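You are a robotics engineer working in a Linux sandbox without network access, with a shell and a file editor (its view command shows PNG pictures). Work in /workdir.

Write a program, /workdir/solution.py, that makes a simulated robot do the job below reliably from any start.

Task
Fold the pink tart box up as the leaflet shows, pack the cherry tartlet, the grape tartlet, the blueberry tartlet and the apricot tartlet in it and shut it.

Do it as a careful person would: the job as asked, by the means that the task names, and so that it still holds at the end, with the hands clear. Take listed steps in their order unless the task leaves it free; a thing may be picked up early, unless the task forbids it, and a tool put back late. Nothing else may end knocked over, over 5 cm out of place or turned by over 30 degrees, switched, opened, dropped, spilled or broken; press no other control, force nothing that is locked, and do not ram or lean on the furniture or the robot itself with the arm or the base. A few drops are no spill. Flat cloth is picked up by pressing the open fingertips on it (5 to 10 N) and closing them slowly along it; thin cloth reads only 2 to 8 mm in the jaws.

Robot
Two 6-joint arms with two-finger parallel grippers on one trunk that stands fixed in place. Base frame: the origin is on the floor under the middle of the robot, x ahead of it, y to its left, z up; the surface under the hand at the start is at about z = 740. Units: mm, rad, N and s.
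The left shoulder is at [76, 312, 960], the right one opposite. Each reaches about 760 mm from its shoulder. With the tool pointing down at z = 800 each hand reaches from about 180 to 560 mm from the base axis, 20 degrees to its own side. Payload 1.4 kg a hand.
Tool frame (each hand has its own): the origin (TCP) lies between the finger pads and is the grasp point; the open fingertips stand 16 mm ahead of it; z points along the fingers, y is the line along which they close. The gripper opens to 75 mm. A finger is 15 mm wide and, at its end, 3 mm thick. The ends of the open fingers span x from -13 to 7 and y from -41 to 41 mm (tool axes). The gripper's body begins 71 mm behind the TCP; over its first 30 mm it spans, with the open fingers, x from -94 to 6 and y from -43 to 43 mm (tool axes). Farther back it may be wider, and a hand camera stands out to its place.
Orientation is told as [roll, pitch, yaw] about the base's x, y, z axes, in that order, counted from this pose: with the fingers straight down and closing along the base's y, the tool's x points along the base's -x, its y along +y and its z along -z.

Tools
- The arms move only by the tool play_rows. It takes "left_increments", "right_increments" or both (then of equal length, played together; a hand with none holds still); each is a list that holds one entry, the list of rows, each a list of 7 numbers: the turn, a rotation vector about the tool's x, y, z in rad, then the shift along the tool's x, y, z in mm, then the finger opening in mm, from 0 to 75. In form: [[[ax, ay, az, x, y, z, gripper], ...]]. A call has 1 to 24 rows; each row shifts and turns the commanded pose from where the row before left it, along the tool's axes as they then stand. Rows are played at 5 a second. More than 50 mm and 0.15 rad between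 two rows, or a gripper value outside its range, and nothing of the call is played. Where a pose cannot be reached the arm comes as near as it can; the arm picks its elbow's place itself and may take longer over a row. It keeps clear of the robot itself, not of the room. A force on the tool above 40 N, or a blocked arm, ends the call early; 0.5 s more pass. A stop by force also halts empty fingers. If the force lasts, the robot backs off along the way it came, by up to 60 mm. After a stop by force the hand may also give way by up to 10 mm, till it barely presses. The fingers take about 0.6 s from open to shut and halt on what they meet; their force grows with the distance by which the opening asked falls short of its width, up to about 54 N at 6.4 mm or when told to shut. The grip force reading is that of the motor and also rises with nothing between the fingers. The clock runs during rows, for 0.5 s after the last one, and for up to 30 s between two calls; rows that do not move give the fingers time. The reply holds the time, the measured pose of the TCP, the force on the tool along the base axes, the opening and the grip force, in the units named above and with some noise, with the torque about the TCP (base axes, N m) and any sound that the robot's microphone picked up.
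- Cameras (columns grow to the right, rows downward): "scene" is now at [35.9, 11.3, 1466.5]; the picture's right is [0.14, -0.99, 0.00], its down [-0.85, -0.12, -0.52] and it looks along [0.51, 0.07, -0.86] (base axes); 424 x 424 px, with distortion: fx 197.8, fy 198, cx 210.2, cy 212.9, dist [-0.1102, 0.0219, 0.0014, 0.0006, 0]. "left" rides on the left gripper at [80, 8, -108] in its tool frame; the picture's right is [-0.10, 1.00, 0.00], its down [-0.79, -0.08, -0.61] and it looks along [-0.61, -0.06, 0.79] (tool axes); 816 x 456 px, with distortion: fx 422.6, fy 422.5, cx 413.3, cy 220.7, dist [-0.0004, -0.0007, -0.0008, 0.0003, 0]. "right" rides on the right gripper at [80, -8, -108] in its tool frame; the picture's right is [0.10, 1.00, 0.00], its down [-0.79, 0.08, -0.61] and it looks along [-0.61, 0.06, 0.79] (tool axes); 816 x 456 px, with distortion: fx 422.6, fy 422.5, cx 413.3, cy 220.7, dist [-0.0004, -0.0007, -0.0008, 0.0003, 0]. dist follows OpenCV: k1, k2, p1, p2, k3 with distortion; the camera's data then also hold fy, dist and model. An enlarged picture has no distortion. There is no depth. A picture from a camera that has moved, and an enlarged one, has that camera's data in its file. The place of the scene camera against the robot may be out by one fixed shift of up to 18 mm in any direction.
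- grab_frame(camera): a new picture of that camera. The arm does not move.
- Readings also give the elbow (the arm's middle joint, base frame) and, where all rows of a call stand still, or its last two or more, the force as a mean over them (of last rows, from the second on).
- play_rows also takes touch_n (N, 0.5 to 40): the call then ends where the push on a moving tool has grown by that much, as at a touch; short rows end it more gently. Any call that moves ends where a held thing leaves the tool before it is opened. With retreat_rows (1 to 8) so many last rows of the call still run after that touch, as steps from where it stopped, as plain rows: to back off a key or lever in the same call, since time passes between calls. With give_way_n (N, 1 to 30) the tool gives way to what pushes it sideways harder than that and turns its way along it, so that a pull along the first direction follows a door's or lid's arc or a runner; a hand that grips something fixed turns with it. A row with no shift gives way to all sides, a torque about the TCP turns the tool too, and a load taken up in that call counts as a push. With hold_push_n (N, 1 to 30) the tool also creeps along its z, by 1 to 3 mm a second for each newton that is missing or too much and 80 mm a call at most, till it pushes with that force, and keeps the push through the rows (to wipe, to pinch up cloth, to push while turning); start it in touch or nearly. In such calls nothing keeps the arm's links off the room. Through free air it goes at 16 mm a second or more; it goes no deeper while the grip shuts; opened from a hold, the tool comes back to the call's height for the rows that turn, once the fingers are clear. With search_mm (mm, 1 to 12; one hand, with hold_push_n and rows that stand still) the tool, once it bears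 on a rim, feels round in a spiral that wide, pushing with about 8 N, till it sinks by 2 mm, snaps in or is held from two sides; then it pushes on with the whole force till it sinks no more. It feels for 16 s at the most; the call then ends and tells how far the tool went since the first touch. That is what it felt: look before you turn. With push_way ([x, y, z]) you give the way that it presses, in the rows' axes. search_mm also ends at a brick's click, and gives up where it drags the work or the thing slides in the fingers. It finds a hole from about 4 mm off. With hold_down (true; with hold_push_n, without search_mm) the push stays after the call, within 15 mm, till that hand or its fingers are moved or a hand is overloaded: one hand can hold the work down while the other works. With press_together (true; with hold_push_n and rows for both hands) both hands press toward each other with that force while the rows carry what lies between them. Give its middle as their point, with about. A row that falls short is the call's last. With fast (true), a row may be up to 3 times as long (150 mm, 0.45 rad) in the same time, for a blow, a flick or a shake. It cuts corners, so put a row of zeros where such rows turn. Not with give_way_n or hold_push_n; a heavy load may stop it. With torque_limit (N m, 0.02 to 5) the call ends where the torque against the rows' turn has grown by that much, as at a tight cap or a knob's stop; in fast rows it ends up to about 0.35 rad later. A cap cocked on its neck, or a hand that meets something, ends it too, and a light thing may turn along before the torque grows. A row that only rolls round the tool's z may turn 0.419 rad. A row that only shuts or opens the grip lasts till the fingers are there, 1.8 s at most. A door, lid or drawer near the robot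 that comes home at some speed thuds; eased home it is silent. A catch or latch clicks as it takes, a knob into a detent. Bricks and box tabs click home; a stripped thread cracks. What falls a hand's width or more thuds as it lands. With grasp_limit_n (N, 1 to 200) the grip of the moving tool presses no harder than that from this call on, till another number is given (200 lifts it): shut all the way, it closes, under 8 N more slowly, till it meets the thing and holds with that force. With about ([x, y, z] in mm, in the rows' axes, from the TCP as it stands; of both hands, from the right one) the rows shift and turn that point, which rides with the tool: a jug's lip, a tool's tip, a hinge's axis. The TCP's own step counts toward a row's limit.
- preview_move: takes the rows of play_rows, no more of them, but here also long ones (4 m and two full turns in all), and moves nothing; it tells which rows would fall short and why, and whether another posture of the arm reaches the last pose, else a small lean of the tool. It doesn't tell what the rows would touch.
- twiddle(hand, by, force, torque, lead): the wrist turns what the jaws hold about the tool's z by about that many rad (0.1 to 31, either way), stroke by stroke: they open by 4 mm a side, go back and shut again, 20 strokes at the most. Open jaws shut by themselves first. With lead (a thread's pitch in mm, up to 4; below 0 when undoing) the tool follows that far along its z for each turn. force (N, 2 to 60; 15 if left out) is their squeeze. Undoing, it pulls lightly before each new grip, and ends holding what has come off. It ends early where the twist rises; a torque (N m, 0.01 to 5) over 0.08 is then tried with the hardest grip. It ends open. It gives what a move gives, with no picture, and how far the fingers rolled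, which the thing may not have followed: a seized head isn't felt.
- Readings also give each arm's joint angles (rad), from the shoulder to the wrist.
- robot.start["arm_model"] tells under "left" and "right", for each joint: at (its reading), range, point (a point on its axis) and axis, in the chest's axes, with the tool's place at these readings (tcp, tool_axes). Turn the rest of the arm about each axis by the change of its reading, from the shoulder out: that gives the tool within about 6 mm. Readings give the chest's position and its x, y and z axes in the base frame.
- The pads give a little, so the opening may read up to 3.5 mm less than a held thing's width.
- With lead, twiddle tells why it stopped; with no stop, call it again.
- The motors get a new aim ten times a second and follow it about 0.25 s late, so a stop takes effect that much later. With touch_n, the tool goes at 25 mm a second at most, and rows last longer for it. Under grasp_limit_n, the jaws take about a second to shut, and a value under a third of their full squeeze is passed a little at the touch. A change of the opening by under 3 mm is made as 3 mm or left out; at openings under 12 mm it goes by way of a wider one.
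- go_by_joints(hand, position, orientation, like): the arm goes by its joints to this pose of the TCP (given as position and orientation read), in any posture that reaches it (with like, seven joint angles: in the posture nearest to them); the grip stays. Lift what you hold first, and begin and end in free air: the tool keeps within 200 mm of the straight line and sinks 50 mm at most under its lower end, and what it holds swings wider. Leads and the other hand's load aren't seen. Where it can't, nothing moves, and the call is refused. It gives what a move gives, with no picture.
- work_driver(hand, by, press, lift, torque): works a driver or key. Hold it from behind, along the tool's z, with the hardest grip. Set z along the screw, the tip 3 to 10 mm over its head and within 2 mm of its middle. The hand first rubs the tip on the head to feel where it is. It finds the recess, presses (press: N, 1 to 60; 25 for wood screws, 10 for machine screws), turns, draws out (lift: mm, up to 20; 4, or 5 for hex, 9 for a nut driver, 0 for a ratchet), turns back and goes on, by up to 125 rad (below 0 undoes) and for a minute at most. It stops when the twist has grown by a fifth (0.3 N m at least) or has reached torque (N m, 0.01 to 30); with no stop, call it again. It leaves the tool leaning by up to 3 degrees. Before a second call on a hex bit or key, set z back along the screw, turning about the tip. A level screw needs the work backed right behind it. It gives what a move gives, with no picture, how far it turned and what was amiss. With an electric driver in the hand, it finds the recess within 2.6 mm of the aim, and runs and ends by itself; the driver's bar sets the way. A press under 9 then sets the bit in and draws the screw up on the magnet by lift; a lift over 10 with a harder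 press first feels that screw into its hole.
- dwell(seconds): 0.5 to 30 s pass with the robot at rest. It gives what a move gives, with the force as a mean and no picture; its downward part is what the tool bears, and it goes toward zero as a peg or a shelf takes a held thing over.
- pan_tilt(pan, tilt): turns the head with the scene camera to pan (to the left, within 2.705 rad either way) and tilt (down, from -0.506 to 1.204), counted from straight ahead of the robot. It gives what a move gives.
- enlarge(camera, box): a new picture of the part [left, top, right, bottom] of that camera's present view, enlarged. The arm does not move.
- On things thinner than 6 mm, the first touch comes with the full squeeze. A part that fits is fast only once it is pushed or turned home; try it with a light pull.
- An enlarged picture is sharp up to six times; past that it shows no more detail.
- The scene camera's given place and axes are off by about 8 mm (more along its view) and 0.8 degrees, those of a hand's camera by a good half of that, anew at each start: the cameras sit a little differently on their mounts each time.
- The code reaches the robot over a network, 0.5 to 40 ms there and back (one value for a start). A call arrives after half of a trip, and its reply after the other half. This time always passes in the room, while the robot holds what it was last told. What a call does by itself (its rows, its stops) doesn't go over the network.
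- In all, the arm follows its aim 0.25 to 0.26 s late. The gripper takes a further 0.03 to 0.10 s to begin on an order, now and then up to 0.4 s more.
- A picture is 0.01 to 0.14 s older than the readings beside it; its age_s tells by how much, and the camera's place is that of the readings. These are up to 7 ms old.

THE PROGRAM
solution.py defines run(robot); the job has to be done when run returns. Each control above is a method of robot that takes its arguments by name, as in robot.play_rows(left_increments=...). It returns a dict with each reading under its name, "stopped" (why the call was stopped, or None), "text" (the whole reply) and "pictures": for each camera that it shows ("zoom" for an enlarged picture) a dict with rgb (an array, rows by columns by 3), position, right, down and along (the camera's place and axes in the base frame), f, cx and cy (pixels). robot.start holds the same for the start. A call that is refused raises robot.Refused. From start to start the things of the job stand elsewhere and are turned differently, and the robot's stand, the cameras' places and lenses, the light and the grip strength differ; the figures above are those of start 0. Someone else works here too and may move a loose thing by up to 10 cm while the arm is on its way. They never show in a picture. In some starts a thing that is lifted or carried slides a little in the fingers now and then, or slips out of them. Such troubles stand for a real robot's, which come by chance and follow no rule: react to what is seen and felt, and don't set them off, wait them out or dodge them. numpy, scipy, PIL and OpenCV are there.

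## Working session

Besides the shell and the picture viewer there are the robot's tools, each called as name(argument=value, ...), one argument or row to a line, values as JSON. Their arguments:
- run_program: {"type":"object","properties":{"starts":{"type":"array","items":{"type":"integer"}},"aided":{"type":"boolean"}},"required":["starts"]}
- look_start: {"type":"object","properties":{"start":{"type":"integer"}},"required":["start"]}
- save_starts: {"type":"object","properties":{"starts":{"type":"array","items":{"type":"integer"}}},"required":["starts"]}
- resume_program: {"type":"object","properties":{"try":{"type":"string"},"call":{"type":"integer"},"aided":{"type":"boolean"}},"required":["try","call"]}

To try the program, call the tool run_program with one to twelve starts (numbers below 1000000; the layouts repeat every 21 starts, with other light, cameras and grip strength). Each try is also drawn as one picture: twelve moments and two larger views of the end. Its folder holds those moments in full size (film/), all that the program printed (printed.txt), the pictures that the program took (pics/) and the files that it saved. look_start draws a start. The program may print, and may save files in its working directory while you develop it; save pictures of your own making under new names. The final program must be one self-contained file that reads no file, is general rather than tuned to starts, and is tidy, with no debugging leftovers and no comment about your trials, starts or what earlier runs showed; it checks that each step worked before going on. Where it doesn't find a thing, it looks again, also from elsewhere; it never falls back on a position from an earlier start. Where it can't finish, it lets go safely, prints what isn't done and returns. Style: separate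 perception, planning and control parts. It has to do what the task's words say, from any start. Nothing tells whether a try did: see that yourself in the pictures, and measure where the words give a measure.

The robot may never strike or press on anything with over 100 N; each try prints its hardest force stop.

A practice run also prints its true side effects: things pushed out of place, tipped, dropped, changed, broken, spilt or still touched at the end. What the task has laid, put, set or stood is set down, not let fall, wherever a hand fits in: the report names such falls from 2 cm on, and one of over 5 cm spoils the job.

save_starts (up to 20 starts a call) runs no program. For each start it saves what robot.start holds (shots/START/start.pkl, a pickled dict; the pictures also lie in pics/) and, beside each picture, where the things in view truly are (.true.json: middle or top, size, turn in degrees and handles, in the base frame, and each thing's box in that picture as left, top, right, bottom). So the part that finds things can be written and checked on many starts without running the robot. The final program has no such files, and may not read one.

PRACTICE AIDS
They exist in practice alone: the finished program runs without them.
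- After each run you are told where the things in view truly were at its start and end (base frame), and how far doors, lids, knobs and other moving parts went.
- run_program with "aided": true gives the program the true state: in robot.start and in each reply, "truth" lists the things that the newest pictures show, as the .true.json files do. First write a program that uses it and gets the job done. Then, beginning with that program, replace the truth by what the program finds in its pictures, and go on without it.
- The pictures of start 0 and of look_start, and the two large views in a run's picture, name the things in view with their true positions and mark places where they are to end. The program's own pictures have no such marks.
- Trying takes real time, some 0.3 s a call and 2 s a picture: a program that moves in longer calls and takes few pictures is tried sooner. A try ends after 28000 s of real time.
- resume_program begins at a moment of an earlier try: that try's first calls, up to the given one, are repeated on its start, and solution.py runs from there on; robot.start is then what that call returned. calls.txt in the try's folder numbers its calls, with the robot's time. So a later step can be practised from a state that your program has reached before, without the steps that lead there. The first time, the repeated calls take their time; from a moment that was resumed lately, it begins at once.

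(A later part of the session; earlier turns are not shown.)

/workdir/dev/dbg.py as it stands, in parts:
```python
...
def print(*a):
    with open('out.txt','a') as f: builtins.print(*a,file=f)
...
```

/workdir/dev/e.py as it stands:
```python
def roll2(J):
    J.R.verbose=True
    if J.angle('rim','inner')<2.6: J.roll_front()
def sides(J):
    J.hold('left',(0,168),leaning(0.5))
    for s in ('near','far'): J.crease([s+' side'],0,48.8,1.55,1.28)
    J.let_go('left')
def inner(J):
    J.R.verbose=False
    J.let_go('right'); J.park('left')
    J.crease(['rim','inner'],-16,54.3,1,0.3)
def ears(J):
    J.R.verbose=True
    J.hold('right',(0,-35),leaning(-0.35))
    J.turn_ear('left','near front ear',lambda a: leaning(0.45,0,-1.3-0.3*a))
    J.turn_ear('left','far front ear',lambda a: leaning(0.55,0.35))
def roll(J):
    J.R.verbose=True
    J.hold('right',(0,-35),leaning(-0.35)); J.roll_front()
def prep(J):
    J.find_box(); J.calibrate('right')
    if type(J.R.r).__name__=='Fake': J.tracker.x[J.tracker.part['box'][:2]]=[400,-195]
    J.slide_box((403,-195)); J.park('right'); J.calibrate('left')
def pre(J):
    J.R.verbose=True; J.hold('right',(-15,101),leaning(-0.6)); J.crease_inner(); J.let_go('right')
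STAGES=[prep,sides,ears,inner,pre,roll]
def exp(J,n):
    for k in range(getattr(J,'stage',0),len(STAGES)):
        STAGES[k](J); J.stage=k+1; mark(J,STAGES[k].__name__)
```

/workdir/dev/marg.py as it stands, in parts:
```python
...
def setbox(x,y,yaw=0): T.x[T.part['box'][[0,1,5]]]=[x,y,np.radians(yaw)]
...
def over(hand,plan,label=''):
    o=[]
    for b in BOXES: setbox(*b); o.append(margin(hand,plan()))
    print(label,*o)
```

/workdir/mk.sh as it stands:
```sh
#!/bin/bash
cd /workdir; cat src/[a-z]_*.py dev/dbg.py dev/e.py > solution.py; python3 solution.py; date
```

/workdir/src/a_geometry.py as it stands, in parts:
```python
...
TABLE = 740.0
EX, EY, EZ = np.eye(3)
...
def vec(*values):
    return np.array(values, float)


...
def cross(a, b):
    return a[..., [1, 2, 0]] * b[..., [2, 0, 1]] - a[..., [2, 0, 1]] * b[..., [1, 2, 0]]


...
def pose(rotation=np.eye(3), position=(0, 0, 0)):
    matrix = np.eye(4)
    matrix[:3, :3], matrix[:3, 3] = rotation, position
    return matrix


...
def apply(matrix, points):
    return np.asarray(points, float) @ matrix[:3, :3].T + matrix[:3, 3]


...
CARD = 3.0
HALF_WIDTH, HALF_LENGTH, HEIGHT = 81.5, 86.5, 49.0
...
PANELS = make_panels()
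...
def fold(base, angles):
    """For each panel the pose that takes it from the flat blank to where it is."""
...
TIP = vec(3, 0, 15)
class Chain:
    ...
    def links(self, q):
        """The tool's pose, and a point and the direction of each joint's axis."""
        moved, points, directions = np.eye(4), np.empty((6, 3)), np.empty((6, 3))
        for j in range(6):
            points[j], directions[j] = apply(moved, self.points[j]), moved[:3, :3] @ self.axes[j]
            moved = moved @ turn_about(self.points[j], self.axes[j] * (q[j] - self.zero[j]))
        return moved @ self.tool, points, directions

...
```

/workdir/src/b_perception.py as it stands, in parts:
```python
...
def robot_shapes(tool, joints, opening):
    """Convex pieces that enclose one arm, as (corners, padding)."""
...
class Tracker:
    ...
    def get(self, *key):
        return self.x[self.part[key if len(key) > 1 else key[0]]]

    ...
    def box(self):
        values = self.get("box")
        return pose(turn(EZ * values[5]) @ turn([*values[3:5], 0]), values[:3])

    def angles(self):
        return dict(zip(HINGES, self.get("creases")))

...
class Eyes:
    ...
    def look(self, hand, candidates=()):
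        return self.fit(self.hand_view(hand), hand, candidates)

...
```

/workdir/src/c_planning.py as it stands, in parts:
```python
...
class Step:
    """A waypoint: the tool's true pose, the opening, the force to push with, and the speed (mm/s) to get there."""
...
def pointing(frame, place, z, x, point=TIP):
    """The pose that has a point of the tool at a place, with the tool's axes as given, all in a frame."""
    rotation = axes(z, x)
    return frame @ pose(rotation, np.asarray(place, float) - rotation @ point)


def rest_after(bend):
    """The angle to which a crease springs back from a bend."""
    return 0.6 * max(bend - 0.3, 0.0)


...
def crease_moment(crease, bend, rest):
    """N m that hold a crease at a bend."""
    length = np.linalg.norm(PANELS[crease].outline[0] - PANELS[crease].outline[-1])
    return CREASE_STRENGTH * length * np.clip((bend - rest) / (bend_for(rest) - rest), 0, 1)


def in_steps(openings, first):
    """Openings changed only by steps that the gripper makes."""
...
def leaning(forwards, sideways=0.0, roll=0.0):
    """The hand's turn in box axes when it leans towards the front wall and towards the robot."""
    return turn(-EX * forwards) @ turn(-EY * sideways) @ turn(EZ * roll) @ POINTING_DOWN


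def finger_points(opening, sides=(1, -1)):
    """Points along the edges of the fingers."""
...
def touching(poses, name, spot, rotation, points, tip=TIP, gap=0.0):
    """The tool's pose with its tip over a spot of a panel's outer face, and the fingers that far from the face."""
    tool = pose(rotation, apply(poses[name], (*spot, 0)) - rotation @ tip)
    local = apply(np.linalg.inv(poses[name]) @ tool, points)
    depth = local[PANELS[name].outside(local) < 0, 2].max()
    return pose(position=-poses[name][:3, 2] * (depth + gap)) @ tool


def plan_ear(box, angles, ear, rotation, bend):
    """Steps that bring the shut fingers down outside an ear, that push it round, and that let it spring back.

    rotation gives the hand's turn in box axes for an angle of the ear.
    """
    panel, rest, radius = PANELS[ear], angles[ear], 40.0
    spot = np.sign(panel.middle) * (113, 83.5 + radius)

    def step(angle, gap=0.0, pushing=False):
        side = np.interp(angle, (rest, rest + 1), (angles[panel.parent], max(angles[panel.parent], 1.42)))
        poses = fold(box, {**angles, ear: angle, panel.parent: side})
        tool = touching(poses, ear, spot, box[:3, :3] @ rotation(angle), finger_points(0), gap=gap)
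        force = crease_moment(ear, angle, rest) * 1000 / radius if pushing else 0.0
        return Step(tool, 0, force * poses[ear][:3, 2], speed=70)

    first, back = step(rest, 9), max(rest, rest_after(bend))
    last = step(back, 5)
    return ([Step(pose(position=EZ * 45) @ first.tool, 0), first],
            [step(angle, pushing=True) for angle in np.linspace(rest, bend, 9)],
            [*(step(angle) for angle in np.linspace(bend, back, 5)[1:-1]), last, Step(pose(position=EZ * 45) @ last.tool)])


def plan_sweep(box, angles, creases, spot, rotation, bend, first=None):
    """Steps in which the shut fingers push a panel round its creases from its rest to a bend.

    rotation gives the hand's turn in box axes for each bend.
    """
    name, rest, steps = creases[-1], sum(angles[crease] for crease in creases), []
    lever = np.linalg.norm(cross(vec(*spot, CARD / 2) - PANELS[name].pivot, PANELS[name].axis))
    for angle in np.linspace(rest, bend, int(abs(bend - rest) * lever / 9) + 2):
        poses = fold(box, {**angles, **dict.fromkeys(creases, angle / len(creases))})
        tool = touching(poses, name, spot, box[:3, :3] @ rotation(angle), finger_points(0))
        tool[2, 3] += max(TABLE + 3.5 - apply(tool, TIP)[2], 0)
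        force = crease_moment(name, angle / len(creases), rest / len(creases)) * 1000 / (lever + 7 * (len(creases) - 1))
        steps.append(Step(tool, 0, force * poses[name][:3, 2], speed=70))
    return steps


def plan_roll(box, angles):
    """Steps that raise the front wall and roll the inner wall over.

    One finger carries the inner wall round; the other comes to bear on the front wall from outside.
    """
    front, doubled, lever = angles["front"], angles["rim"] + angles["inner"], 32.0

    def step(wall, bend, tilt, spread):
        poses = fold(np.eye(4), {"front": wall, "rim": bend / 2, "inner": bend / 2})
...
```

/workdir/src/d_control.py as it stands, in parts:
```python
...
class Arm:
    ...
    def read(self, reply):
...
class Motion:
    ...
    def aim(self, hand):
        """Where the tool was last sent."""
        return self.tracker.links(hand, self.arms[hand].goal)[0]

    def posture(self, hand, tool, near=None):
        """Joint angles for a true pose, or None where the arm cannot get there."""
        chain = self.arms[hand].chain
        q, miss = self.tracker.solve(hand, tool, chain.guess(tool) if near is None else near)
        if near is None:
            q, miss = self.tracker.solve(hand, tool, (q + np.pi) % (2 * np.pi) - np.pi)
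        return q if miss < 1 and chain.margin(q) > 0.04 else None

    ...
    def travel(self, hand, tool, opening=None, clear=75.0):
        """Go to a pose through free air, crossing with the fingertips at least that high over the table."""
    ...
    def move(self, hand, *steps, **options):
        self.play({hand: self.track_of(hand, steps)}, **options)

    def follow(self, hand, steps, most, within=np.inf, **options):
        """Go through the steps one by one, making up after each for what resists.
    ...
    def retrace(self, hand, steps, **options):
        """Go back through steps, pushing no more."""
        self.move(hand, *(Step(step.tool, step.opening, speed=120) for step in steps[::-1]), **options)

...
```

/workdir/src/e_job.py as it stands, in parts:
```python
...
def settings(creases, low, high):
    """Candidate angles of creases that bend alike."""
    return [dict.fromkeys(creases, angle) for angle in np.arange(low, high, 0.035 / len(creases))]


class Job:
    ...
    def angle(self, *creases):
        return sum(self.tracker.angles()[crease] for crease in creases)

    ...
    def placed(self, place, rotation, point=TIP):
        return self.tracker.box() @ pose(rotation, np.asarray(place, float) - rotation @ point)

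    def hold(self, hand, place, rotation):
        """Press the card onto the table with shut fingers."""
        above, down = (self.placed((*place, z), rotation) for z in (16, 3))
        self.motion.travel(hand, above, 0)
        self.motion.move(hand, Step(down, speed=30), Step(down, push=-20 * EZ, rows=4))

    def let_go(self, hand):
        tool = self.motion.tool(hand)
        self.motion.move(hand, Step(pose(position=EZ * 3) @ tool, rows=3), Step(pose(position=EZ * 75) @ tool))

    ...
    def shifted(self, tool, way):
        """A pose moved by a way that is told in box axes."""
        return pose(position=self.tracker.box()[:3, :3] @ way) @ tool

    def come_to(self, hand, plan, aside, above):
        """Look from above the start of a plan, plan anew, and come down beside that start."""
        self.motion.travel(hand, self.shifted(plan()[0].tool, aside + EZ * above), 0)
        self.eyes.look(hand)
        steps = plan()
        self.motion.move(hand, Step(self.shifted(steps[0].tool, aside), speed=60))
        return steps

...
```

```bash
cd /workdir && python3 - <<'E'
p='src/c_planning.py'; s=open(p).read()
s=s[:s.index('def plan_roll')]+'''def plan_raise(box, angles, bend):
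    """Steps that slide the shut fingers over the table to behind the front wall and raise it to a bend."""
    steps = plan_sweep(box, angles, ["front"], (0, HALF_LENGTH + 40), lambda wall: leaning(np.interp(wall, (0.3, 1.1), (0.8, 1.0))), bend)
    clear = apply(fold(box, angles)["inner"], (0, 193, 0)) - box[:3, 3]
    first = steps[0].tool
    reach = max(clear @ box[:3, 1] + 14, 160) - (apply(first, TIP) - box[:3, 3]) @ box[:3, 1]
    low = pose(position=EZ * (TABLE + 2.5 - apply(first, TIP)[2])) @ first
    return [Step(pose(position=box[:3, 1] * way) @ low, 0, -2 * EZ - box[:3, 1], 70) for way in np.linspace(reach, 4, int(reach / 20) + 2)] + steps


def plan_roll(box, angles):
    """Steps that roll the inner wall over with one finger while the other stays behind the front wall."""
    front, doubled = angles["front"], angles["rim"] + angles["inner"]

    def step(wall, bend, tilt, lever=32.0):
        rim = min(0.65 * bend, np.pi / 2)
        poses = fold(np.eye(4), {"front": wall, "rim": rim, "inner": bend - rim})
        rotation = leaning(tilt, 0.4 * np.clip(bend - 1.5, 0, 1))
        tip = apply(touching(poses, "inner", (0, 142.5 + lever), rotation, finger_points(0, [-1])), TIP)
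        inward = crease_moment("inner", bend / 2, doubled / 2) * 1000 / (lever + 4) * poses["inner"][:3, 2]
        outside = (apply(poses["front"], np.linspace((0, HALF_LENGTH, 0), (0, 137, 0))) - tip) @ rotation
        opening = outside[outside[:, 2] < 0, 1].max()
        lacking = crease_moment("front", wall, front) * 1200 - cross(tip - PANELS["front"].pivot, inward)[0]
        finger = TIP - EY * opening / 2
        return Step(box @ pose(rotation, tip - rotation @ finger), opening,
                    box[:3, :3] @ (inward + poses["front"][:3, 2] * max(lacking, 0) / 45), 70, 1, finger)

    stages = np.radians([(66, 76, 57), (67, 90, 47), (68, 106, 35), (72, 122, 20), (82, 138, 7), (87, 155, 0), (90, 172, 0)])
    return [step(*stage) for stage in np.array([np.interp(np.arange(0, 6.1, 0.5), range(7), column) for column in stages.T]).T]


def joined(first, second):
    """Two lists of steps, with the jaws opening between them round the finger that bears on the work."""
    last, between = first[-1], []
    for opening in np.linspace(last.opening, second[0].opening, 4)[1:-1]:
        between.append(Step(last.tool @ pose(position=EY * (last.opening - opening) / 2), opening, last.push[:3]))
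    steps = first + between + second
    for step, opening in zip(steps, in_steps([step.opening for step in steps], 0)):
        step.opening = opening
    return steps
'''
open(p,'w').write(s)
p='src/e_job.py'; s=open(p).read()
s=s[:s.index('    def come_to')]+'''    def look_at_start(self, hand, plan, above=70):
        """Look from above the start of a plan, and plan anew."""
        self.motion.travel(hand, self.shifted(plan()[0].tool, EZ * above), 0)
        self.eyes.look(hand)
        return plan()

    def back_out(self, steps):
        """Take the left hand back through steps and away from the front wall."""
        self.motion.retrace("left", steps)
        tool = self.motion.aim("left")
        self.motion.move("left", Step(self.shifted(tool, vec(0, 50, 3))), Step(self.shifted(tool, vec(0, 50, 80))))

    def crease_front(self):
        motion = self.motion
        self.hold("right", (-15, 60), leaning(-0.6))
        steps = self.look_at_start("left", lambda: plan_raise(self.tracker.box(), self.tracker.angles(), 1.0))
        motion.move("left", Step(steps[0].tool, speed=60))
        motion.follow("left", steps, 10)
        motion.move("left", Step(self.placed((0, 150, 22), leaning(0.9))), Step(self.placed((0, 200, 25), leaning(0.8))),
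                    Step(self.placed((0, 205, 80), leaning(0.7))))
        self.let_go("right")
        self.eyes.look("left", settings(["front"], 0, 0.9))

    def crease_inner(self):
        motion = self.motion
        steps = plan_sweep(self.tracker.box(), {**self.tracker.angles(), "front": 0}, ["rim", "inner"], (-15, 174),
                           lambda bend: leaning(np.interp(bend, (0.5, 2), (0.6, 0.8))), 2.2)
        self.hold("right", (-15, 104), leaning(-0.6))
        first = self.shifted(steps[0].tool, 28 * EY)
        motion.move("left", Step(self.shifted(first, 60 * EZ)), Step(first, speed=60))
        motion.follow("left", steps, 10)
        motion.move("left", Step(self.placed((-15, 190, 35), leaning(0.6))), Step(self.placed((-15, 200, 90), leaning(0.6))))
        self.let_go("right")
        self.eyes.look("left", settings(["rim", "inner"], 0, 0.9))

    def roll_front(self):
        motion = self.motion
        self.hold("right", (0, -35), leaning(-0.35))
        steps = self.look_at_start("left", lambda: joined(plan_raise(self.tracker.box(), self.tracker.angles(), 1.12),
                                                          plan_roll(self.tracker.box(), self.tracker.angles())))
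        motion.move("left", Step(steps[0].tool, speed=60))
        reached = motion.follow("left", steps, 12, 7)
        if len(reached) == len(steps):
            last = self.placed((0, 83, 18), leaning(0, 0.4))
            motion.move("left", Step(last, 0, rows=8), grasp_limit_n=25)
            motion.move("left", Step(last, 0, -12 * EZ, rows=4))
            motion.move("left", Step(last, 0, -12 * EZ, rows=4), grasp_limit_n=200)
            motion.move("left", Step(last, 30, rows=4))
            motion.move("left", Step(pose(position=EZ * 70) @ last))
        else:
            self.back_out(steps[len(reached) // 2:len(reached) + 1])
        self.eyes.look("left")
'''
open(p,'w').write(s)
p='dev/e.py'; s=open(p).read()
s=s.replace("""    J.hold('right',(0,-35),leaning(-0.35)); J.roll_front()""","""    J.roll_front()""")
s=s.replace("""    J.R.verbose=True; J.hold('right',(-15,101),leaning(-0.6)); J.crease_inner(); J.let_go('right')""","""    J.R.verbose=True; J.crease_front(); J.crease_inner()""")
open(p,'w').write(s)
E
cat > tmp/t.py <<'E'
exec(open('/workdir/dev/marg.py').read())
A={**T.angles(),'rim':0.14,'inner':0.2}
B={**T.angles(),'front':0.3,'rim':1.0,'inner':0.3}
ro=lambda: joined(plan_raise(T.box(),B,1.12),plan_roll(T.box(),B))
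over('left',lambda: plan_raise(T.box(),A,1.0),'A'); over('left',ro,'roll')
setbox(0,0)
for P in (plan_raise(T.box(),A,1.0),ro()):
  for s in P: print((apply(s.tool,TIP-EY*s.opening/2)-EZ*740).round()[1:],(apply(s.tool,TIP+EY*s.opening/2)-EZ*740).round()[1:] if s.opening else '',round(s.opening),s.push[1:3].round(1),np.degrees(np.arctan2(-s.tool[1,2],-s.tool[2,2])).round(),end=' | ')
  print()
E
./mk.sh && python3 tmp/t.py
```

```text
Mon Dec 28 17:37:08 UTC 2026
A 0.69j4x294 0.80j4x257 0.63j4x325 0.75j4x282 0.63j4x301
roll 0.69j4x251 0.65j3x232 0.62j4x269 0.69j3x257 0.62j4x245
[205.   2.]  0 [-1. -2.] 46.0 | [186.   2.]  0 [-1. -2.] 46.0 | [168.   2.]  0 [-1. -2.] 46.0 | [149.   2.]  0 [-1. -2.] 46.0 | [130.   2.]  0 [-1. -2.] 46.0 | [126.   4.]  0 [0. 0.] 46.0 | [128.   4.]  0 [-0.6  3.2] 46.0 | [127.   8.]  0 [-1.9  4.5] 47.0 | [123.  19.]  0 [-2.8  4. ] 50.0 | [117.  28.]  0 [-3.5  3.4] 53.0 | [111.  33.]  0 [-4.1  2.6] 56.0 | 
[160.   2.]  0 [-1. -2.] 46.0 | [146.   2.]  0 [-1. -2.] 46.0 | [132.   2.]  0 [-1. -2.] 46.0 | [128.   4.]  0 [-0.  0.] 46.0 | [125.  14.]  0 [-1.   1.8] 49.0 | [120.  24.]  0 [-2.6  3. ] 52.0 | [114.  31.]  0 [-3.9  3. ] 55.0 | [107.  36.]  0 [-4.4  2.1] 57.0 | [99. 48.] [107.  36.] 15 [-4.4  2.1] 57.0 | [91. 61.] [107.  36.] 30 [-4.4  2.1] 57.0 | [79. 73.] [103.  36.] 44 [-4.7  2. ] 57.0 | [76. 70.] [103.  35.] 44 [-4.6  1.4] 52.0 | [72. 67.] [103.  34.] 44 [-4.4  0.8] 47.0 | [70. 62.] [101.  35.] 41 [-4.3  0.2] 41.0 | [68. 57.] [101.  34.] 41 [-4.1 -0.4] 35.0 | [66. 51.] [100.  34.] 38 [-3.8 -1. ] 28.0 | [63. 46.] [99. 33.] 38 [-3.5 -1.5] 20.0 | [61. 39.] [95. 31.] 34 [-3.1 -2. ] 13.0 | [61. 32.] [92. 28.] 31 [-2.6 -2.3] 7.0 | [63. 27.] [91. 26.] 28 [-2.2 -2.3] 4.0 | [65. 24.] [90. 24.] 25 [-1.8 -2. ] -0.0 | [69. 21.] [89. 21.] 20 [-1.8 -1.4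] -0.0 | [73. 19.] [88. 19.] 15 [-1.9 -0.7] -0.0 | 
```

resume_program(
  try="034_start12",
  call=187,
  aided=true,
)

```text
start 12: the program ran to its end; ended at 409 s after 74 calls; force stops 0; side effects: tart box is still touched; picture: runs/043_start12/film.png
truly, at the start (base frame, mm): pink tart box middle [510.0, -142.0, 742.0], turned 180.0 degrees; cherry tartlet middle [628.0, 162.0, 762.0], turned 96.0 degrees; pink tart box inside top [510.0, -143.0, 743.0], turned 180.0 degrees; grape tartlet middle [619.0, 248.0, 762.0], turned 119.0 degrees; blueberry tartlet middle [528.0, 151.0, 762.0], turned 142.0 degrees; apricot tartlet middle [519.0, 237.0, 762.0], turned 165.0 degrees; pink tart box right side middle [404.0, -141.0, 742.0], turned to -0.0 degrees (shut 90.0, open 0.0); pink tart box right front ear middle [404.0, -29.0, 741.0], turned to 0.0 degrees (shut 90.0, open 0.0); pink tart box right back ear middle [404.0, -252.0, 742.0], turned to -0.0 degrees (shut 90.0, open 0.0); pink tart box front wall middle [510.0, -30.0, 741.0], turned to 0.0 degrees (shut 90.0, open 0.0); pink tart box wall top middle [510.0, -2.0, 741.0], turned to -0.0 degrees (shut 90.0, open 0.0); pink tart box inner wall middle [510.0, 25.0, 741.0], turned to -0.0 degrees (shut 90.0, open 0.0); pink tart box back wall middle [510.0, -253.0, 742.0], turned to -0.0 degrees (shut 90.0, open 0.0); pink tart box right lid wing middle [414.0, -362.0, 741.0], turned to 0.0 degrees (shut 90.0, open 0.0); pink tart box left side middle [616.0, -142.0, 742.0], turned to -0.0 degrees (shut 90.0, open 0.0); pink tart box left front ear middle [616.0, -29.0, 741.0], turned to 0.0 degrees (shut 90.0, open 0.0)
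truly, at the end (base frame, mm): pink tart box middle [402.0, -215.0, 741.0], turned 178.0 degrees; pink tart box inside top [402.0, -217.0, 743.0], turned 178.0 degrees; blueberry tartlet middle [528.0, 151.0, 762.0], turned 142.0 degrees; apricot tartlet middle [519.0, 237.0, 762.0], turned 165.0 degrees; pink tart box back wall middle [399.0, -326.0, 742.0], turned to 0.0 degrees (shut 90.0, open 0.0); pink tart box inner wall middle [405.0, -98.0, 807.0], turned to 16.5 degrees (shut 90.0, open 0.0); pink tart box left side middle [489.0, -218.0, 766.0], turned to 77.4 degrees (shut 90.0, open 0.0); pink tart box right side middle [315.0, -213.0, 766.0], turned to 78.1 degrees (shut 90.0, open 0.0); pink tart box wall top middle [406.0, -93.0, 780.0], turned to 39.6 degrees (shut 90.0, open 0.0); pink tart box left back ear middle [486.0, -328.0, 765.0], turned to -1.2 degrees (shut 90.0, open 0.0); pink tart box right back ear middle [312.0, -323.0, 765.0], turned to -0.9 degrees (shut 90.0, open 0.0); pink tart box front wall middle [405.0, -111.0, 759.0], turned to 44.9 degrees (shut 90.0, open 0.0); pink tart box left front ear middle [464.0, -126.0, 772.0], turned to 74.6 degrees (shut 90.0, open 0.0); pink tart box right front ear middle [346.0, -123.0, 771.0], turned to 75.3 degrees (shut 90.0, open 0.0); pink tart box lid middle [396.0, -432.0, 742.0], turned to -0.0 degrees (shut 90.0, open 0.0); pink tart box left lid wing middle [492.0, -438.0, 742.0], turned to 0.0 degrees (shut 90.0, open 0.0)
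truly, parts that move: pink tart box right side turns from 90 (shut) to 0 (open) degrees: -0 at the start, -0 to 78.1 on the way, 78.1 at the end; pink tart box right front ear turns from 90 (shut) to 0 (open) degrees: 0 at the start, 0 to 109.3 on the way, 75.3 at the end; pink tart box right back ear turns from 90 (shut) to 0 (open) degrees: -0 at the start, -0.9 to -0 on the way, -0.9 at the end; pink tart box front wall turns from 90 (shut) to 0 (open) degrees: 0 at the start, 0 to 83.2 on the way, 44.9 at the end; pink tart box wall top turns from 90 (shut) to 0 (open) degrees: -0 at the start, -0 to 81.8 on the way, 39.6 at the end; pink tart box inner wall turns from 90 (shut) to 0 (open) degrees: -0 at the start, -0 to 35 on the way, 16.5 at the end; pink tart box back wall turns from 90 (shut) to 0 (open) degrees: -0 at the start, -1.1 to -0 on the way, 0 at the end; pink tart box right lid wing turns from 90 (shut) to 0 (open) degrees: 0 at the start, 0 to 0 on the way, 0 at the end
```

```bash
cd /workdir && cut -c1-150 runs/043_start12/out.txt | head -90
```

```text
resumed /workdir/runs/034_start12/cp187.pkl
#188 travel r[-19 58 15] e[-4 -2 -1] F[-0 -0 2] g0/37 | (402,-215,2)y-2 NS=77 FS=78 NFE=66 FFE=50 FBE=-1 rim=8 inner=12 
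#189 hold r[-18 57 3] e[-3 -3 -0] F[-1 -1 24] g0/38 | (402,-214,1)y-2 
  look#191 l 0.84 52 err(4,0,0) 
#192 crease_front l[1 205 2] e[1 -0 -0] F[-5 2 2] g0/43 | 
#193 crease_front l[3 205 2] e[3 0 -0] F[-4 1 4] g0/43 | 
#194 crease_front l[3 190 2] e[3 4 -0] F[-4 2 2] g0/42 | 
#195 crease_front l[3 172 2] e[3 4 -1] F[-5 6 4] g0/43 | rim=11 inner=14 
#196 crease_front l[1 148 3] e[1 -1 1] F[-4 6 4] g0/42 | front=3 rim=21 inner=27 
#197 crease_front l[1 133 3] e[1 3 0] F[-3 7 6] g0/42 | front=10 rim=23 inner=28 
#198 crease_front l[1 130 3] e[1 4 -1] F[-5 10 3] g0/43 | front=11 
#199 crease_front l[1 130 3] e[1 1 -0] F[-4 10 2] g0/43 | 
#200 crease_front l[1 120 21] e[1 -7 12] F[6 5 -2] g0/42 | FS=70 FFE=58 front=33 rim=14 inner=14 
#201 crease_front l[2 111 26] e[2 -12 7] F[4 1 -2] g0/42 | NS=71 FS=68 NFE=70 FFE=67 front=46 rim=11 
#202 crease_front l[2 112 25] e[2 -5 -3] F[4 -1 -4] g0/43 | NFE=68 FFE=66 front=43 
#203 crease_front l[1 113 27] e[1 1 -6] F[6 -4 -7] g0/42 | 
#204 crease_front l[5 203 83] e[5 -2 3] F[-0 0 -2] g0/42 | NFE=67 FFE=63 front=20 
#205 let_go r[-16 58 82] e[2 2 4] F[-1 0 -2] g0/37 | (402,-215,2)y-2 
  look#206 l 0.57 72 err(3,1,-0) front=20/20 score
#208 hold r[-15 102 2] e[-0 -2 -1] F[-1 -2 24] g0/36 | (402,-215,3)y-2t1 front=1 back=-1 
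#209 crease_inner l[-16 206 4] e[-1 -2 0] F[0 0 2] g0/42 | 
#210 crease_inner l[-9 179 6] e[6 -0 3] F[-4 4 2] g0/42 | 
#211 crease_inner l[-12 177 10] e[3 3 -4] F[7 -1 -2] g0/42 | rim=13 inner=16 
#212 crease_inner l[-13 163 28] e[2 -2 1] F[5 1 -3] g0/42 | rim=24 inner=29 
#213 crease_inner l[-13 156 33] e[2 -1 -0] F[2 3 -4] g0/42 | rim=30 inner=34 
#214 crease_inner l[-14 148 37] e[1 -0 -0] F[3 4 -2] g0/43 | rim=42 
#215 crease_inner l[-20 137 42] e[-5 -3 4] F[1 4 3] g0/42 | rim=59 
#216 crease_inner l[-24 130 34] e[-9 0 -4] F[-2 5 3] g0/42 | rim=70 
#217 crease_inner l[-19 126 29] e[-4 4 -5] F[-4 7 4] g0/43 | rim=82 
#218 crease_inner l[-11 199 91] e[4 -1 1] F[1 -0 -2] g0/42 | rim=39 inner=16 
#219 let_go r[-12 102 80] e[4 -0 3] F[-0 1 -2] g0/37 | (402,-215,2)y-2 front=8 back=-0 
  look#220 l 0.75 96 err(4,1,-0) rim=40/39 inner=17/16 score
== CP 220 t=368 pre | (402,-215,2)y-2 NS=71 FS=68 NFE=67 FFE=63 FBE=-1 front=8 rim=39 inner=16 
#222 hold r[-1 -39 3] e[-1 -4 -0] F[0 -2 25] g0/37 | (402,-215,1)y-2 
  look#224 l 0.61 74 err(3,1,-0) 
#225 roll_front l[2 175 4] e[2 -1 1] F[-4 1 2] g0/42 | 
#226 roll_front l[3 176 1] e[3 1 -1] F[-3 3 4] g0/42 | 
#227 roll_front l[3 162 2] e[3 1 -1] F[-4 4 4] g0/43 | 
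#228 roll_front l[-4 144 2] e[-4 -2 -0] F[-4 2 2] g0/42 | 
#229 roll_front l[-0 132 2] e[-0 0 -0] F[-5 7 6] g0/43 | 
#230 roll_front l[1 131 4] e[1 3 0] F[-4 5 2] g0/42 | front=10 
#231 roll_front l[0 129 6] e[0 1 1] F[-2 5 0] g0/42 | front=14 
#232 roll_front l[0 119 27] e[0 -6 11] F[6 1 -4] g0/42 | front=40 
#233 roll_front l[1 118 29] e[1 -6 13] F[-2 2 1] g0/43 | FFE=64 front=42 
#234 roll_front l[1 125 19] e[1 1 3] F[-0 1 1] g0/42 | FFE=63 front=29 
#235 roll_front l[1 123 17] e[1 4 -8] F[3 2 1] g0/43 | 
#236 roll_front l[1 119 24] e[1 -0 -1] F[4 1 -3] g0/43 | front=38 
#237 roll_front l[1 115 27] e[1 2 -4] F[5 2 -2] g0/42 | FFE=64 front=43 
#238 roll_front l[0 113 29] e[0 6 -7] F[3 2 -2] g0/42 | NS=70 NFE=69 FFE=67 front=46 
#239 roll_front l[1 106 34] e[1 -1 -2] F[-3 6 -1] g0/42 | NFE=76 FFE=74 front=58 
#240 roll_front l[-1 94 55][-1 101 42] e[-1 -6 6] F[2 2 -3] g15/0 | NFE=86 FFE=87 front=79 rim=37 inner=15 
#241 roll_front l[-1 95 55][-1 103 42] e[-1 -4 6] F[4 -2 -3] g15/0 | NFE=84 FFE=85 front=77 
#242 roll_front l[3 100 52][3 108 39] e[3 1 3] F[6 -2 -3] g15/0 | NFE=83 FFE=82 front=74 
#243 roll_front l[2 94 57][2 111 32] e[2 3 -4] F[1 2 -3] g30/0 | NFE=84 FFE=84 front=76 
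#244 roll_front l[1 83 66][0 108 30] e[0 4 -7] F[0 2 -2] g44/0 | NFE=88 FFE=89 front=80 rim=40 
#245 roll_front l[0 81 68][-0 106 32] e[-0 2 -5] F[1 2 -2] g44/0 | 
#246 roll_front l[-0 68 77][1 94 41] e[0 -8 6] F[-0 1 -3] g44/0 | NFE=91 FFE=92 front=81 rim=41 inner=16 
#247 roll_front l[1 74 74][1 101 39] e[1 -2 4] F[-1 1 -0] g44/1 | NFE=86 FFE=87 front=75 rim=48 inner=18 
#248 roll_front l[-0 73 73][-0 102 40] e[-0 0 6] F[-1 2 0] g44/1 | FS=69 NFE=87 FFE=88 rim=50 inner=20 
#249 roll_front l[0 67 70][1 97 42] e[1 -4 8] F[-1 2 2] g41/1 | NS=71 NFE=96 FFE=97 front=79 rim=52 inner=21 
#250 roll_front l[2 67 69][2 97 41] e[2 -4 7] F[1 0 6] g41/2 | FS=70 NFE=97 FFE=98 inner=22 
#251 roll_front l[1 66 68][1 97 40] e[1 -4 6] F[1 -1 6] g41/2 | rim=53 
#252 roll_front l[0 67 66][0 98 39] e[0 -4 4] F[1 -1 8] g42/2 | NS=72 FS=71 front=78 rim=55 
#253 roll_front l[1 66 67][1 100 43] e[1 -1 9] F[-0 0 5] g41/2 | NFE=98 FFE=100 rim=56 inner=24 
#254 roll_front l[1 65 64][1 99 40] e[1 -3 7] F[-0 1 10] g41/2 | NS=73 FS=72 NFE=101 FFE=103 front=80 
#255 roll_front l[0 61 62][1 94 37] e[1 -7 4] F[-0 -2 12] g42/4 | NS=75 FS=74 NFE=107 FFE=109 front=83 inner=25 
#256 roll_front l[0 64 61][1 97 37] e[0 -4 4] F[-4 0 10] g42/4 | NFE=104 FFE=107 front=81 rim=58 
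#257 roll_front l[-1 62 59][-0 96 41] e[-0 -4 7] F[-5 3 12] g38/4 | NS=77 FS=76 NFE=108 FFE=111 front=82 rim=61 
#258 roll_front l[0 61 58][0 95 40] e[0 -4 6] F[-4 -2 15] g38/4 | NFE=109 FFE=112 inner=26 
#259 retrace l[7 113 49] e[7 -0 18] F[-3 4 3] g0/40 | NS=78 FS=77 NFE=79 FFE=79 front=55 rim=45 inner=16 
#260 back_out l[5 164 113] e[5 1 2] F[-0 0 -2] g0/40 | NFE=75 FFE=75 front=45 rim=40 
  look#261 l 0.48 29 err(4,1,-0) 
== CP 261 t=408 roll | (402,-215,1)y-2 NS=78 FS=77 NFE=75 FFE=75 FBE=-1 front=45 rim=40 inner=16 
END 261 408.5 (402,-215,1)y-2 NS=78 FS=77 NFE=75 FFE=75 FBE=-1 front=45 rim=40 inner=16 
```

```bash
cd /workdir && cat > dev/coll.py <<'E'
"""closest approach between panels: exec after marg.py"""
def slab_points(name,sp=1.0):
    o=PANELS[name].outline; P=np.vstack([np.linspace(a,b,int(np.linalg.norm(b-a)/sp)+2) for a,b in zip(o,np.roll(o,-1,0))])
    return np.vstack([np.c_[P,np.full(len(P),z)] for z in (0,1.5,3)])
SL={n:slab_points(n) for n in PANELS}
def gap(poses,a,b):
    best=(99,)
    for u,v in ((a,b),(b,a)):
        W=apply(poses[u],SL[u]); L=apply(np.linalg.inv(poses[v]),W)
        do=PANELS[v].outside(L); dz=np.abs(L[:,2]-1.5)-1.5
        d=np.where((do>0)&(dz>0),np.hypot(do,dz),np.maximum(do,dz)); i=d.argmin()
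        if d[i]<best[0]: best=(round(float(d[i]),1),W[i].round(0).tolist(),u+' edge')
    return best
def state(**k):
    n={'S':'far side','E':'far front ear','BE':'far back ear','W':'far wing'}
    return fold(np.eye(4),{n.get(a,a):np.radians(v) for a,v in k.items()})
E
cat > tmp/t.py <<'E'
exec(open('/workdir/dev/marg.py').read()); exec(open('/workdir/dev/coll.py').read())
for k in (dict(S=68,E=87,front=80,rim=40,inner=16),dict(S=70,E=98,front=79,rim=52,inner=22),dict(S=72,E=103,front=80,rim=56,inner=24),dict(S=76,E=112,front=82,rim=61,inner=26),dict(S=79,E=111,front=92,rim=42,inner=41),dict(S=84,E=110,front=92,rim=37,inner=62),dict(S=85,E=106,front=91,rim=22,inner=86),dict(S=88,E=90,front=89,rim=60,inner=110)):
    P=state(**k); print(k)
    for a in ('front','rim','inner'):
        for b in ('far side','far front ear'):
            g=gap(P,a,b)
            if g[0]<1.5: print('    ',a,b,g)
E
python3 tmp/t.py
```

```text
{'S': 68, 'E': 87, 'front': 80, 'rim': 40, 'inner': 16}
     front far side (1.0, [82.0, 85.0, 2.0], 'front edge')
     front far front ear (0.5, [82.0, 85.0, 5.0], 'far front ear edge')
     inner far front ear (-1.4, [62.0, 87.0, 60.0], 'far front ear edge')
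{'S': 70, 'E': 98, 'front': 79, 'rim': 52, 'inner': 22}
     front far side (1.0, [82.0, 85.0, 2.0], 'front edge')
     front far front ear (0.6, [82.0, 85.0, 4.0], 'far front ear edge')
     inner far front ear (0.0, [60.0, 79.0, 59.0], 'far front ear edge')
{'S': 72, 'E': 103, 'front': 80, 'rim': 56, 'inner': 24}
     front far side (1.0, [82.0, 85.0, 2.0], 'front edge')
     front far front ear (0.5, [82.0, 86.0, 4.0], 'front edge')
     inner far front ear (-0.1, [59.0, 76.0, 58.0], 'far front ear edge')
{'S': 76, 'E': 112, 'front': 82, 'rim': 61, 'inner': 26}
     front far side (1.0, [82.0, 85.0, 2.0], 'front edge')
     front far front ear (0.5, [82.0, 85.0, 5.0], 'far front ear edge')
     inner far front ear (0.0, [56.0, 70.0, 56.0], 'far front ear edge')
{'S': 79, 'E': 111, 'front': 92, 'rim': 42, 'inner': 41}
     front far side (0.5, [83.0, 84.0, 17.0], 'far side edge')
     front far front ear (-0.2, [83.0, 85.0, 13.0], 'front edge')
     inner far front ear (0.0, [53.0, 71.0, 55.0], 'far front ear edge')
{'S': 84, 'E': 110, 'front': 92, 'rim': 37, 'inner': 62}
     front far side (0.0, [83.0, 84.0, 29.0], 'front edge')
     front far front ear (-0.5, [83.0, 84.0, 23.0], 'front edge')
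     inner far front ear (0.0, [49.0, 68.0, 52.0], 'far front ear edge')
{'S': 85, 'E': 106, 'front': 91, 'rim': 22, 'inner': 86}
     front far side (0.4, [83.0, 84.0, 36.0], 'front edge')
     front far front ear (-0.3, [83.0, 85.0, 25.0], 'front edge')
     inner far front ear (-0.3, [48.0, 71.0, 52.0], 'far front ear edge')
{'S': 88, 'E': 90, 'front': 89, 'rim': 60, 'inner': 110}
     front far side (1.0, [81.0, 85.0, 2.0], 'front edge')
     front far front ear (0.1, [82.0, 85.0, 5.0], 'far front ear edge')
     rim far front ear (0.3, [43.0, 85.0, 50.0], 'far front ear edge')
     inner far front ear (-0.0, [43.0, 82.0, 50.0], 'far front ear edge')
```

```bash
cd /workdir && cat >> dev/marg.py <<'E'
from scipy.spatial import ConvexHull
def cloud_of(hand,tool,opening):
    ch=M.arms[hand].chain; q=M.posture(hand,tool)
    if q is None: return None
    out=[]
    for c,pad in robot_shapes(tool,ch.links(q)[1],opening):
        w=np.random.RandomState(0).dirichlet(np.full(len(c),0.15),150); out.append((np.vstack([c,w@c]),pad))
    return out
def apart(lsteps,rsteps):
    """least distance between the arms"""
    from scipy.spatial.distance import cdist
    best=(999,)
    for a in lsteps:
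        A=cloud_of('left',a.tool,a.opening or 0)
        for b in rsteps:
            B=cloud_of('right',b.tool,b.opening or 0)
            if A is None or B is None: return 'far'
            best=min(best,min((round(cdist(p,r).min()-u-v),i,j) for i,(p,u) in enumerate(A) for j,(r,v) in enumerate(B)))
    return best
E
python3 - <<'E'
p='/workdir/src/c_planning.py'; s=open(p).read()
a=s.index('def plan_ear'); b=s.index('def plan_sweep')
s=s[:a]+'''def astride(box, side, angle, along, height, lean, way):
    """The pose of a hand whose jaws stand either side of a side wall that is at an angle.

    The hand leans towards the front wall; way tells whether its camera is on that side (1) or not (-1).
    """
    outward = np.sign(PANELS[side].middle[0]) * EX
    return pointing(fold(box, {side: angle})[side], (HALF_WIDTH + height) * outward + (0, along, CARD / 2),
                    -np.cos(lean) * outward - np.sin(lean) * EY, way * EY)


def plan_ear(box, angles, ear, rotation, bend):
    """Steps that bring the shut fingers down outside an ear, that push it round, and that let it spring back.

    rotation gives the hand's turn in box axes for an angle of the ear.
    """
    panel, rest, radius = PANELS[ear], angles[ear], 42.0
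    spot = np.sign(panel.middle) * (HALF_WIDTH + 24, 83.5 + radius)

    def step(angle, gap=0.0, pushing=False):
        poses = fold(box, {**angles, ear: angle})
        tool = touching(poses, ear, spot, box[:3, :3] @ rotation(angle), finger_points(0), gap=gap)
        force = crease_moment(ear, angle, rest) * 1000 / radius if pushing else 0.0
        return Step(tool, 0, force * poses[ear][:3, 2], speed=70)

    first, back = step(rest, 9), max(rest, rest_after(bend))
    last = step(back, 5)
    return ([Step(pose(position=EZ * 50) @ first.tool, 0), first],
            [step(angle, pushing=True) for angle in np.linspace(rest, bend, 11)],
            [*(step(angle) for angle in np.linspace(bend, back, 5)[1:-1]), last, Step(pose(position=EZ * 50) @ last.tool)])


'''+s[b:]
open(p,'w').write(s)
E
./mk.sh; cat > tmp/t.py <<'E'
exec(open('/workdir/dev/marg.py').read())
for side in ('near','far'):
    A={**T.angles(),side+' side':1.5}
    for way in (1,-1):
      for lean in (-0.15,-0.4):
        over('right',lambda:[Step(astride(T.box(),side+' side',a,-45,14,lean,way),0) for a in (1.48,1.62)],f'{side} grip {way} {lean}')
    for rot in ((0.55,0.35,0),(0.5,0.1,0),(0.5,0,-0.6),(0.5,0,0.6)):
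        P=lambda: sum(plan_ear(T.box(),A,side+' front ear',lambda a: leaning(*rot),2.65),[])
        over('left',P,f'{side} ear {rot}'); setbox(398,-190)
        print('   ',[apart(P()[7:13:5],[Step(astride(T.box(),side+' side',1.5,-45,14,-0.4,way),0)]) for way in (1,-1)], [(apply(np.linalg.inv(T.box())@s.tool,TIP)).round().tolist() for s in P()[1:13:3]+P()[12:13]])
E
python3 tmp/t.py
```

```text
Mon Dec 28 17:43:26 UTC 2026
near grip 1 -0.15 0.52j5x254 0.55j2x247 0.44j5x254 0.59j5x272 0.35j5x229
near grip 1 -0.4 0.58j2x255 0.63j2x250 0.57j2x255 0.70j2x275 0.44j2x230
near grip -1 -0.15 0.59j2x253 0.53j2x237 0.63j2x261 0.66j2x262 0.56j2x236
near grip -1 -0.4 0.54j2x251 0.48j5x239 0.55j2x259 0.55j5x264 0.46j2x234
near ear (0.55, 0.35, 0) 0.80j2x149 0.80j2x122 0.90j2x177 0.79j2x147 0.75j2x152
    [(57, 0, 3), (28, 0, 0)] [[-110.0, 126.0, 24.0], [-72.0, 126.0, 26.0], [-44.0, 98.0, 28.0], [-45.0, 66.0, 28.0], [-57.0, 50.0, 27.0]]
near ear (0.5, 0.1, 0) 1.02j2x168 0.97j5x140 0.99j3x196 0.98j2x165 0.99j2x171
    [(56, 0, 3), (24, 0, 0)] [[-117.0, 126.0, 23.0], [-77.0, 128.0, 26.0], [-44.0, 99.0, 28.0], [-45.0, 66.0, 28.0], [-59.0, 49.0, 27.0]]
near ear (0.5, 0, -0.6) 0.94j3x191 1.03j3x159 0.80j3x223 1.00j3x184 0.91j3x198
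    [(49, 0, 3), (14, 0, 0)] [[-119.0, 126.0, 23.0], [-80.0, 130.0, 26.0], [-45.0, 105.0, 28.0], [-46.0, 65.0, 28.0], [-59.0, 49.0, 27.0]]
near ear (0.5, 0, 0.6) 0.59j5x192 0.43j5x167 0.70j5x218 0.51j5x192 0.70j5x193
    [(50, 3, 3), (31, 0, 0)] [[-118.0, 126.0, 23.0], [-71.0, 125.0, 26.0], [-44.0, 98.0, 28.0], [-45.0, 66.0, 28.0], [-59.0, 49.0, 27.0]]
far grip 1 -0.15 0.51j5x422 0.60j5x414 0.46j5x421 0.55j3x439 0.41j5x396
far grip 1 -0.4 0.61j5x423 0.59j3x417 0.56j5x421 0.53j3x442 0.52j5x396
far grip -1 -0.15 0.61j3x422 0.59j5x405 0.59j3x428 0.53j3x430 0.67j3x403
far grip -1 -0.4 0.58j5x421 0.49j5x408 0.63j5x426 0.53j5x433 0.69j5x401
far ear (0.55, 0.35, 0) 1.07j1x300 1.07j5x276 0.91j1x323 1.11j1x301 1.05j1x298
    [(64, 0, 3), (32, 0, 0)] [[106.0, 126.0, 24.0], [70.0, 124.0, 26.0], [44.0, 98.0, 28.0], [44.0, 67.0, 28.0], [54.0, 51.0, 28.0]]
far ear (0.5, 0.1, 0) 0.62j3x326 0.84j3x301 far 0.76j3x326 0.47j2x325
    [(58, 0, 3), (29, 0, 0)] [[101.0, 126.0, 24.0], [67.0, 123.0, 27.0], [44.0, 98.0, 28.0], [43.0, 69.0, 28.0], [48.0, 55.0, 28.0]]
far ear (0.5, 0, -0.6) far 0.57j3x321 far 0.28j2x346 far
    ['far', 'far'] [[101.0, 126.0, 24.0], [66.0, 122.0, 27.0], [44.0, 100.0, 28.0], [40.0, 74.0, 29.0], [46.0, 56.0, 28.0]]
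far ear (0.5, 0, 0.6) 0.50j3x351 0.61j5x329 far 0.67j3x354 far
    [(65, 0, 3), (36, 0, 0)] [[101.0, 126.0, 24.0], [66.0, 122.0, 27.0], [44.0, 99.0, 28.0], [46.0, 65.0, 28.0], [49.0, 54.0, 28.0]]
```

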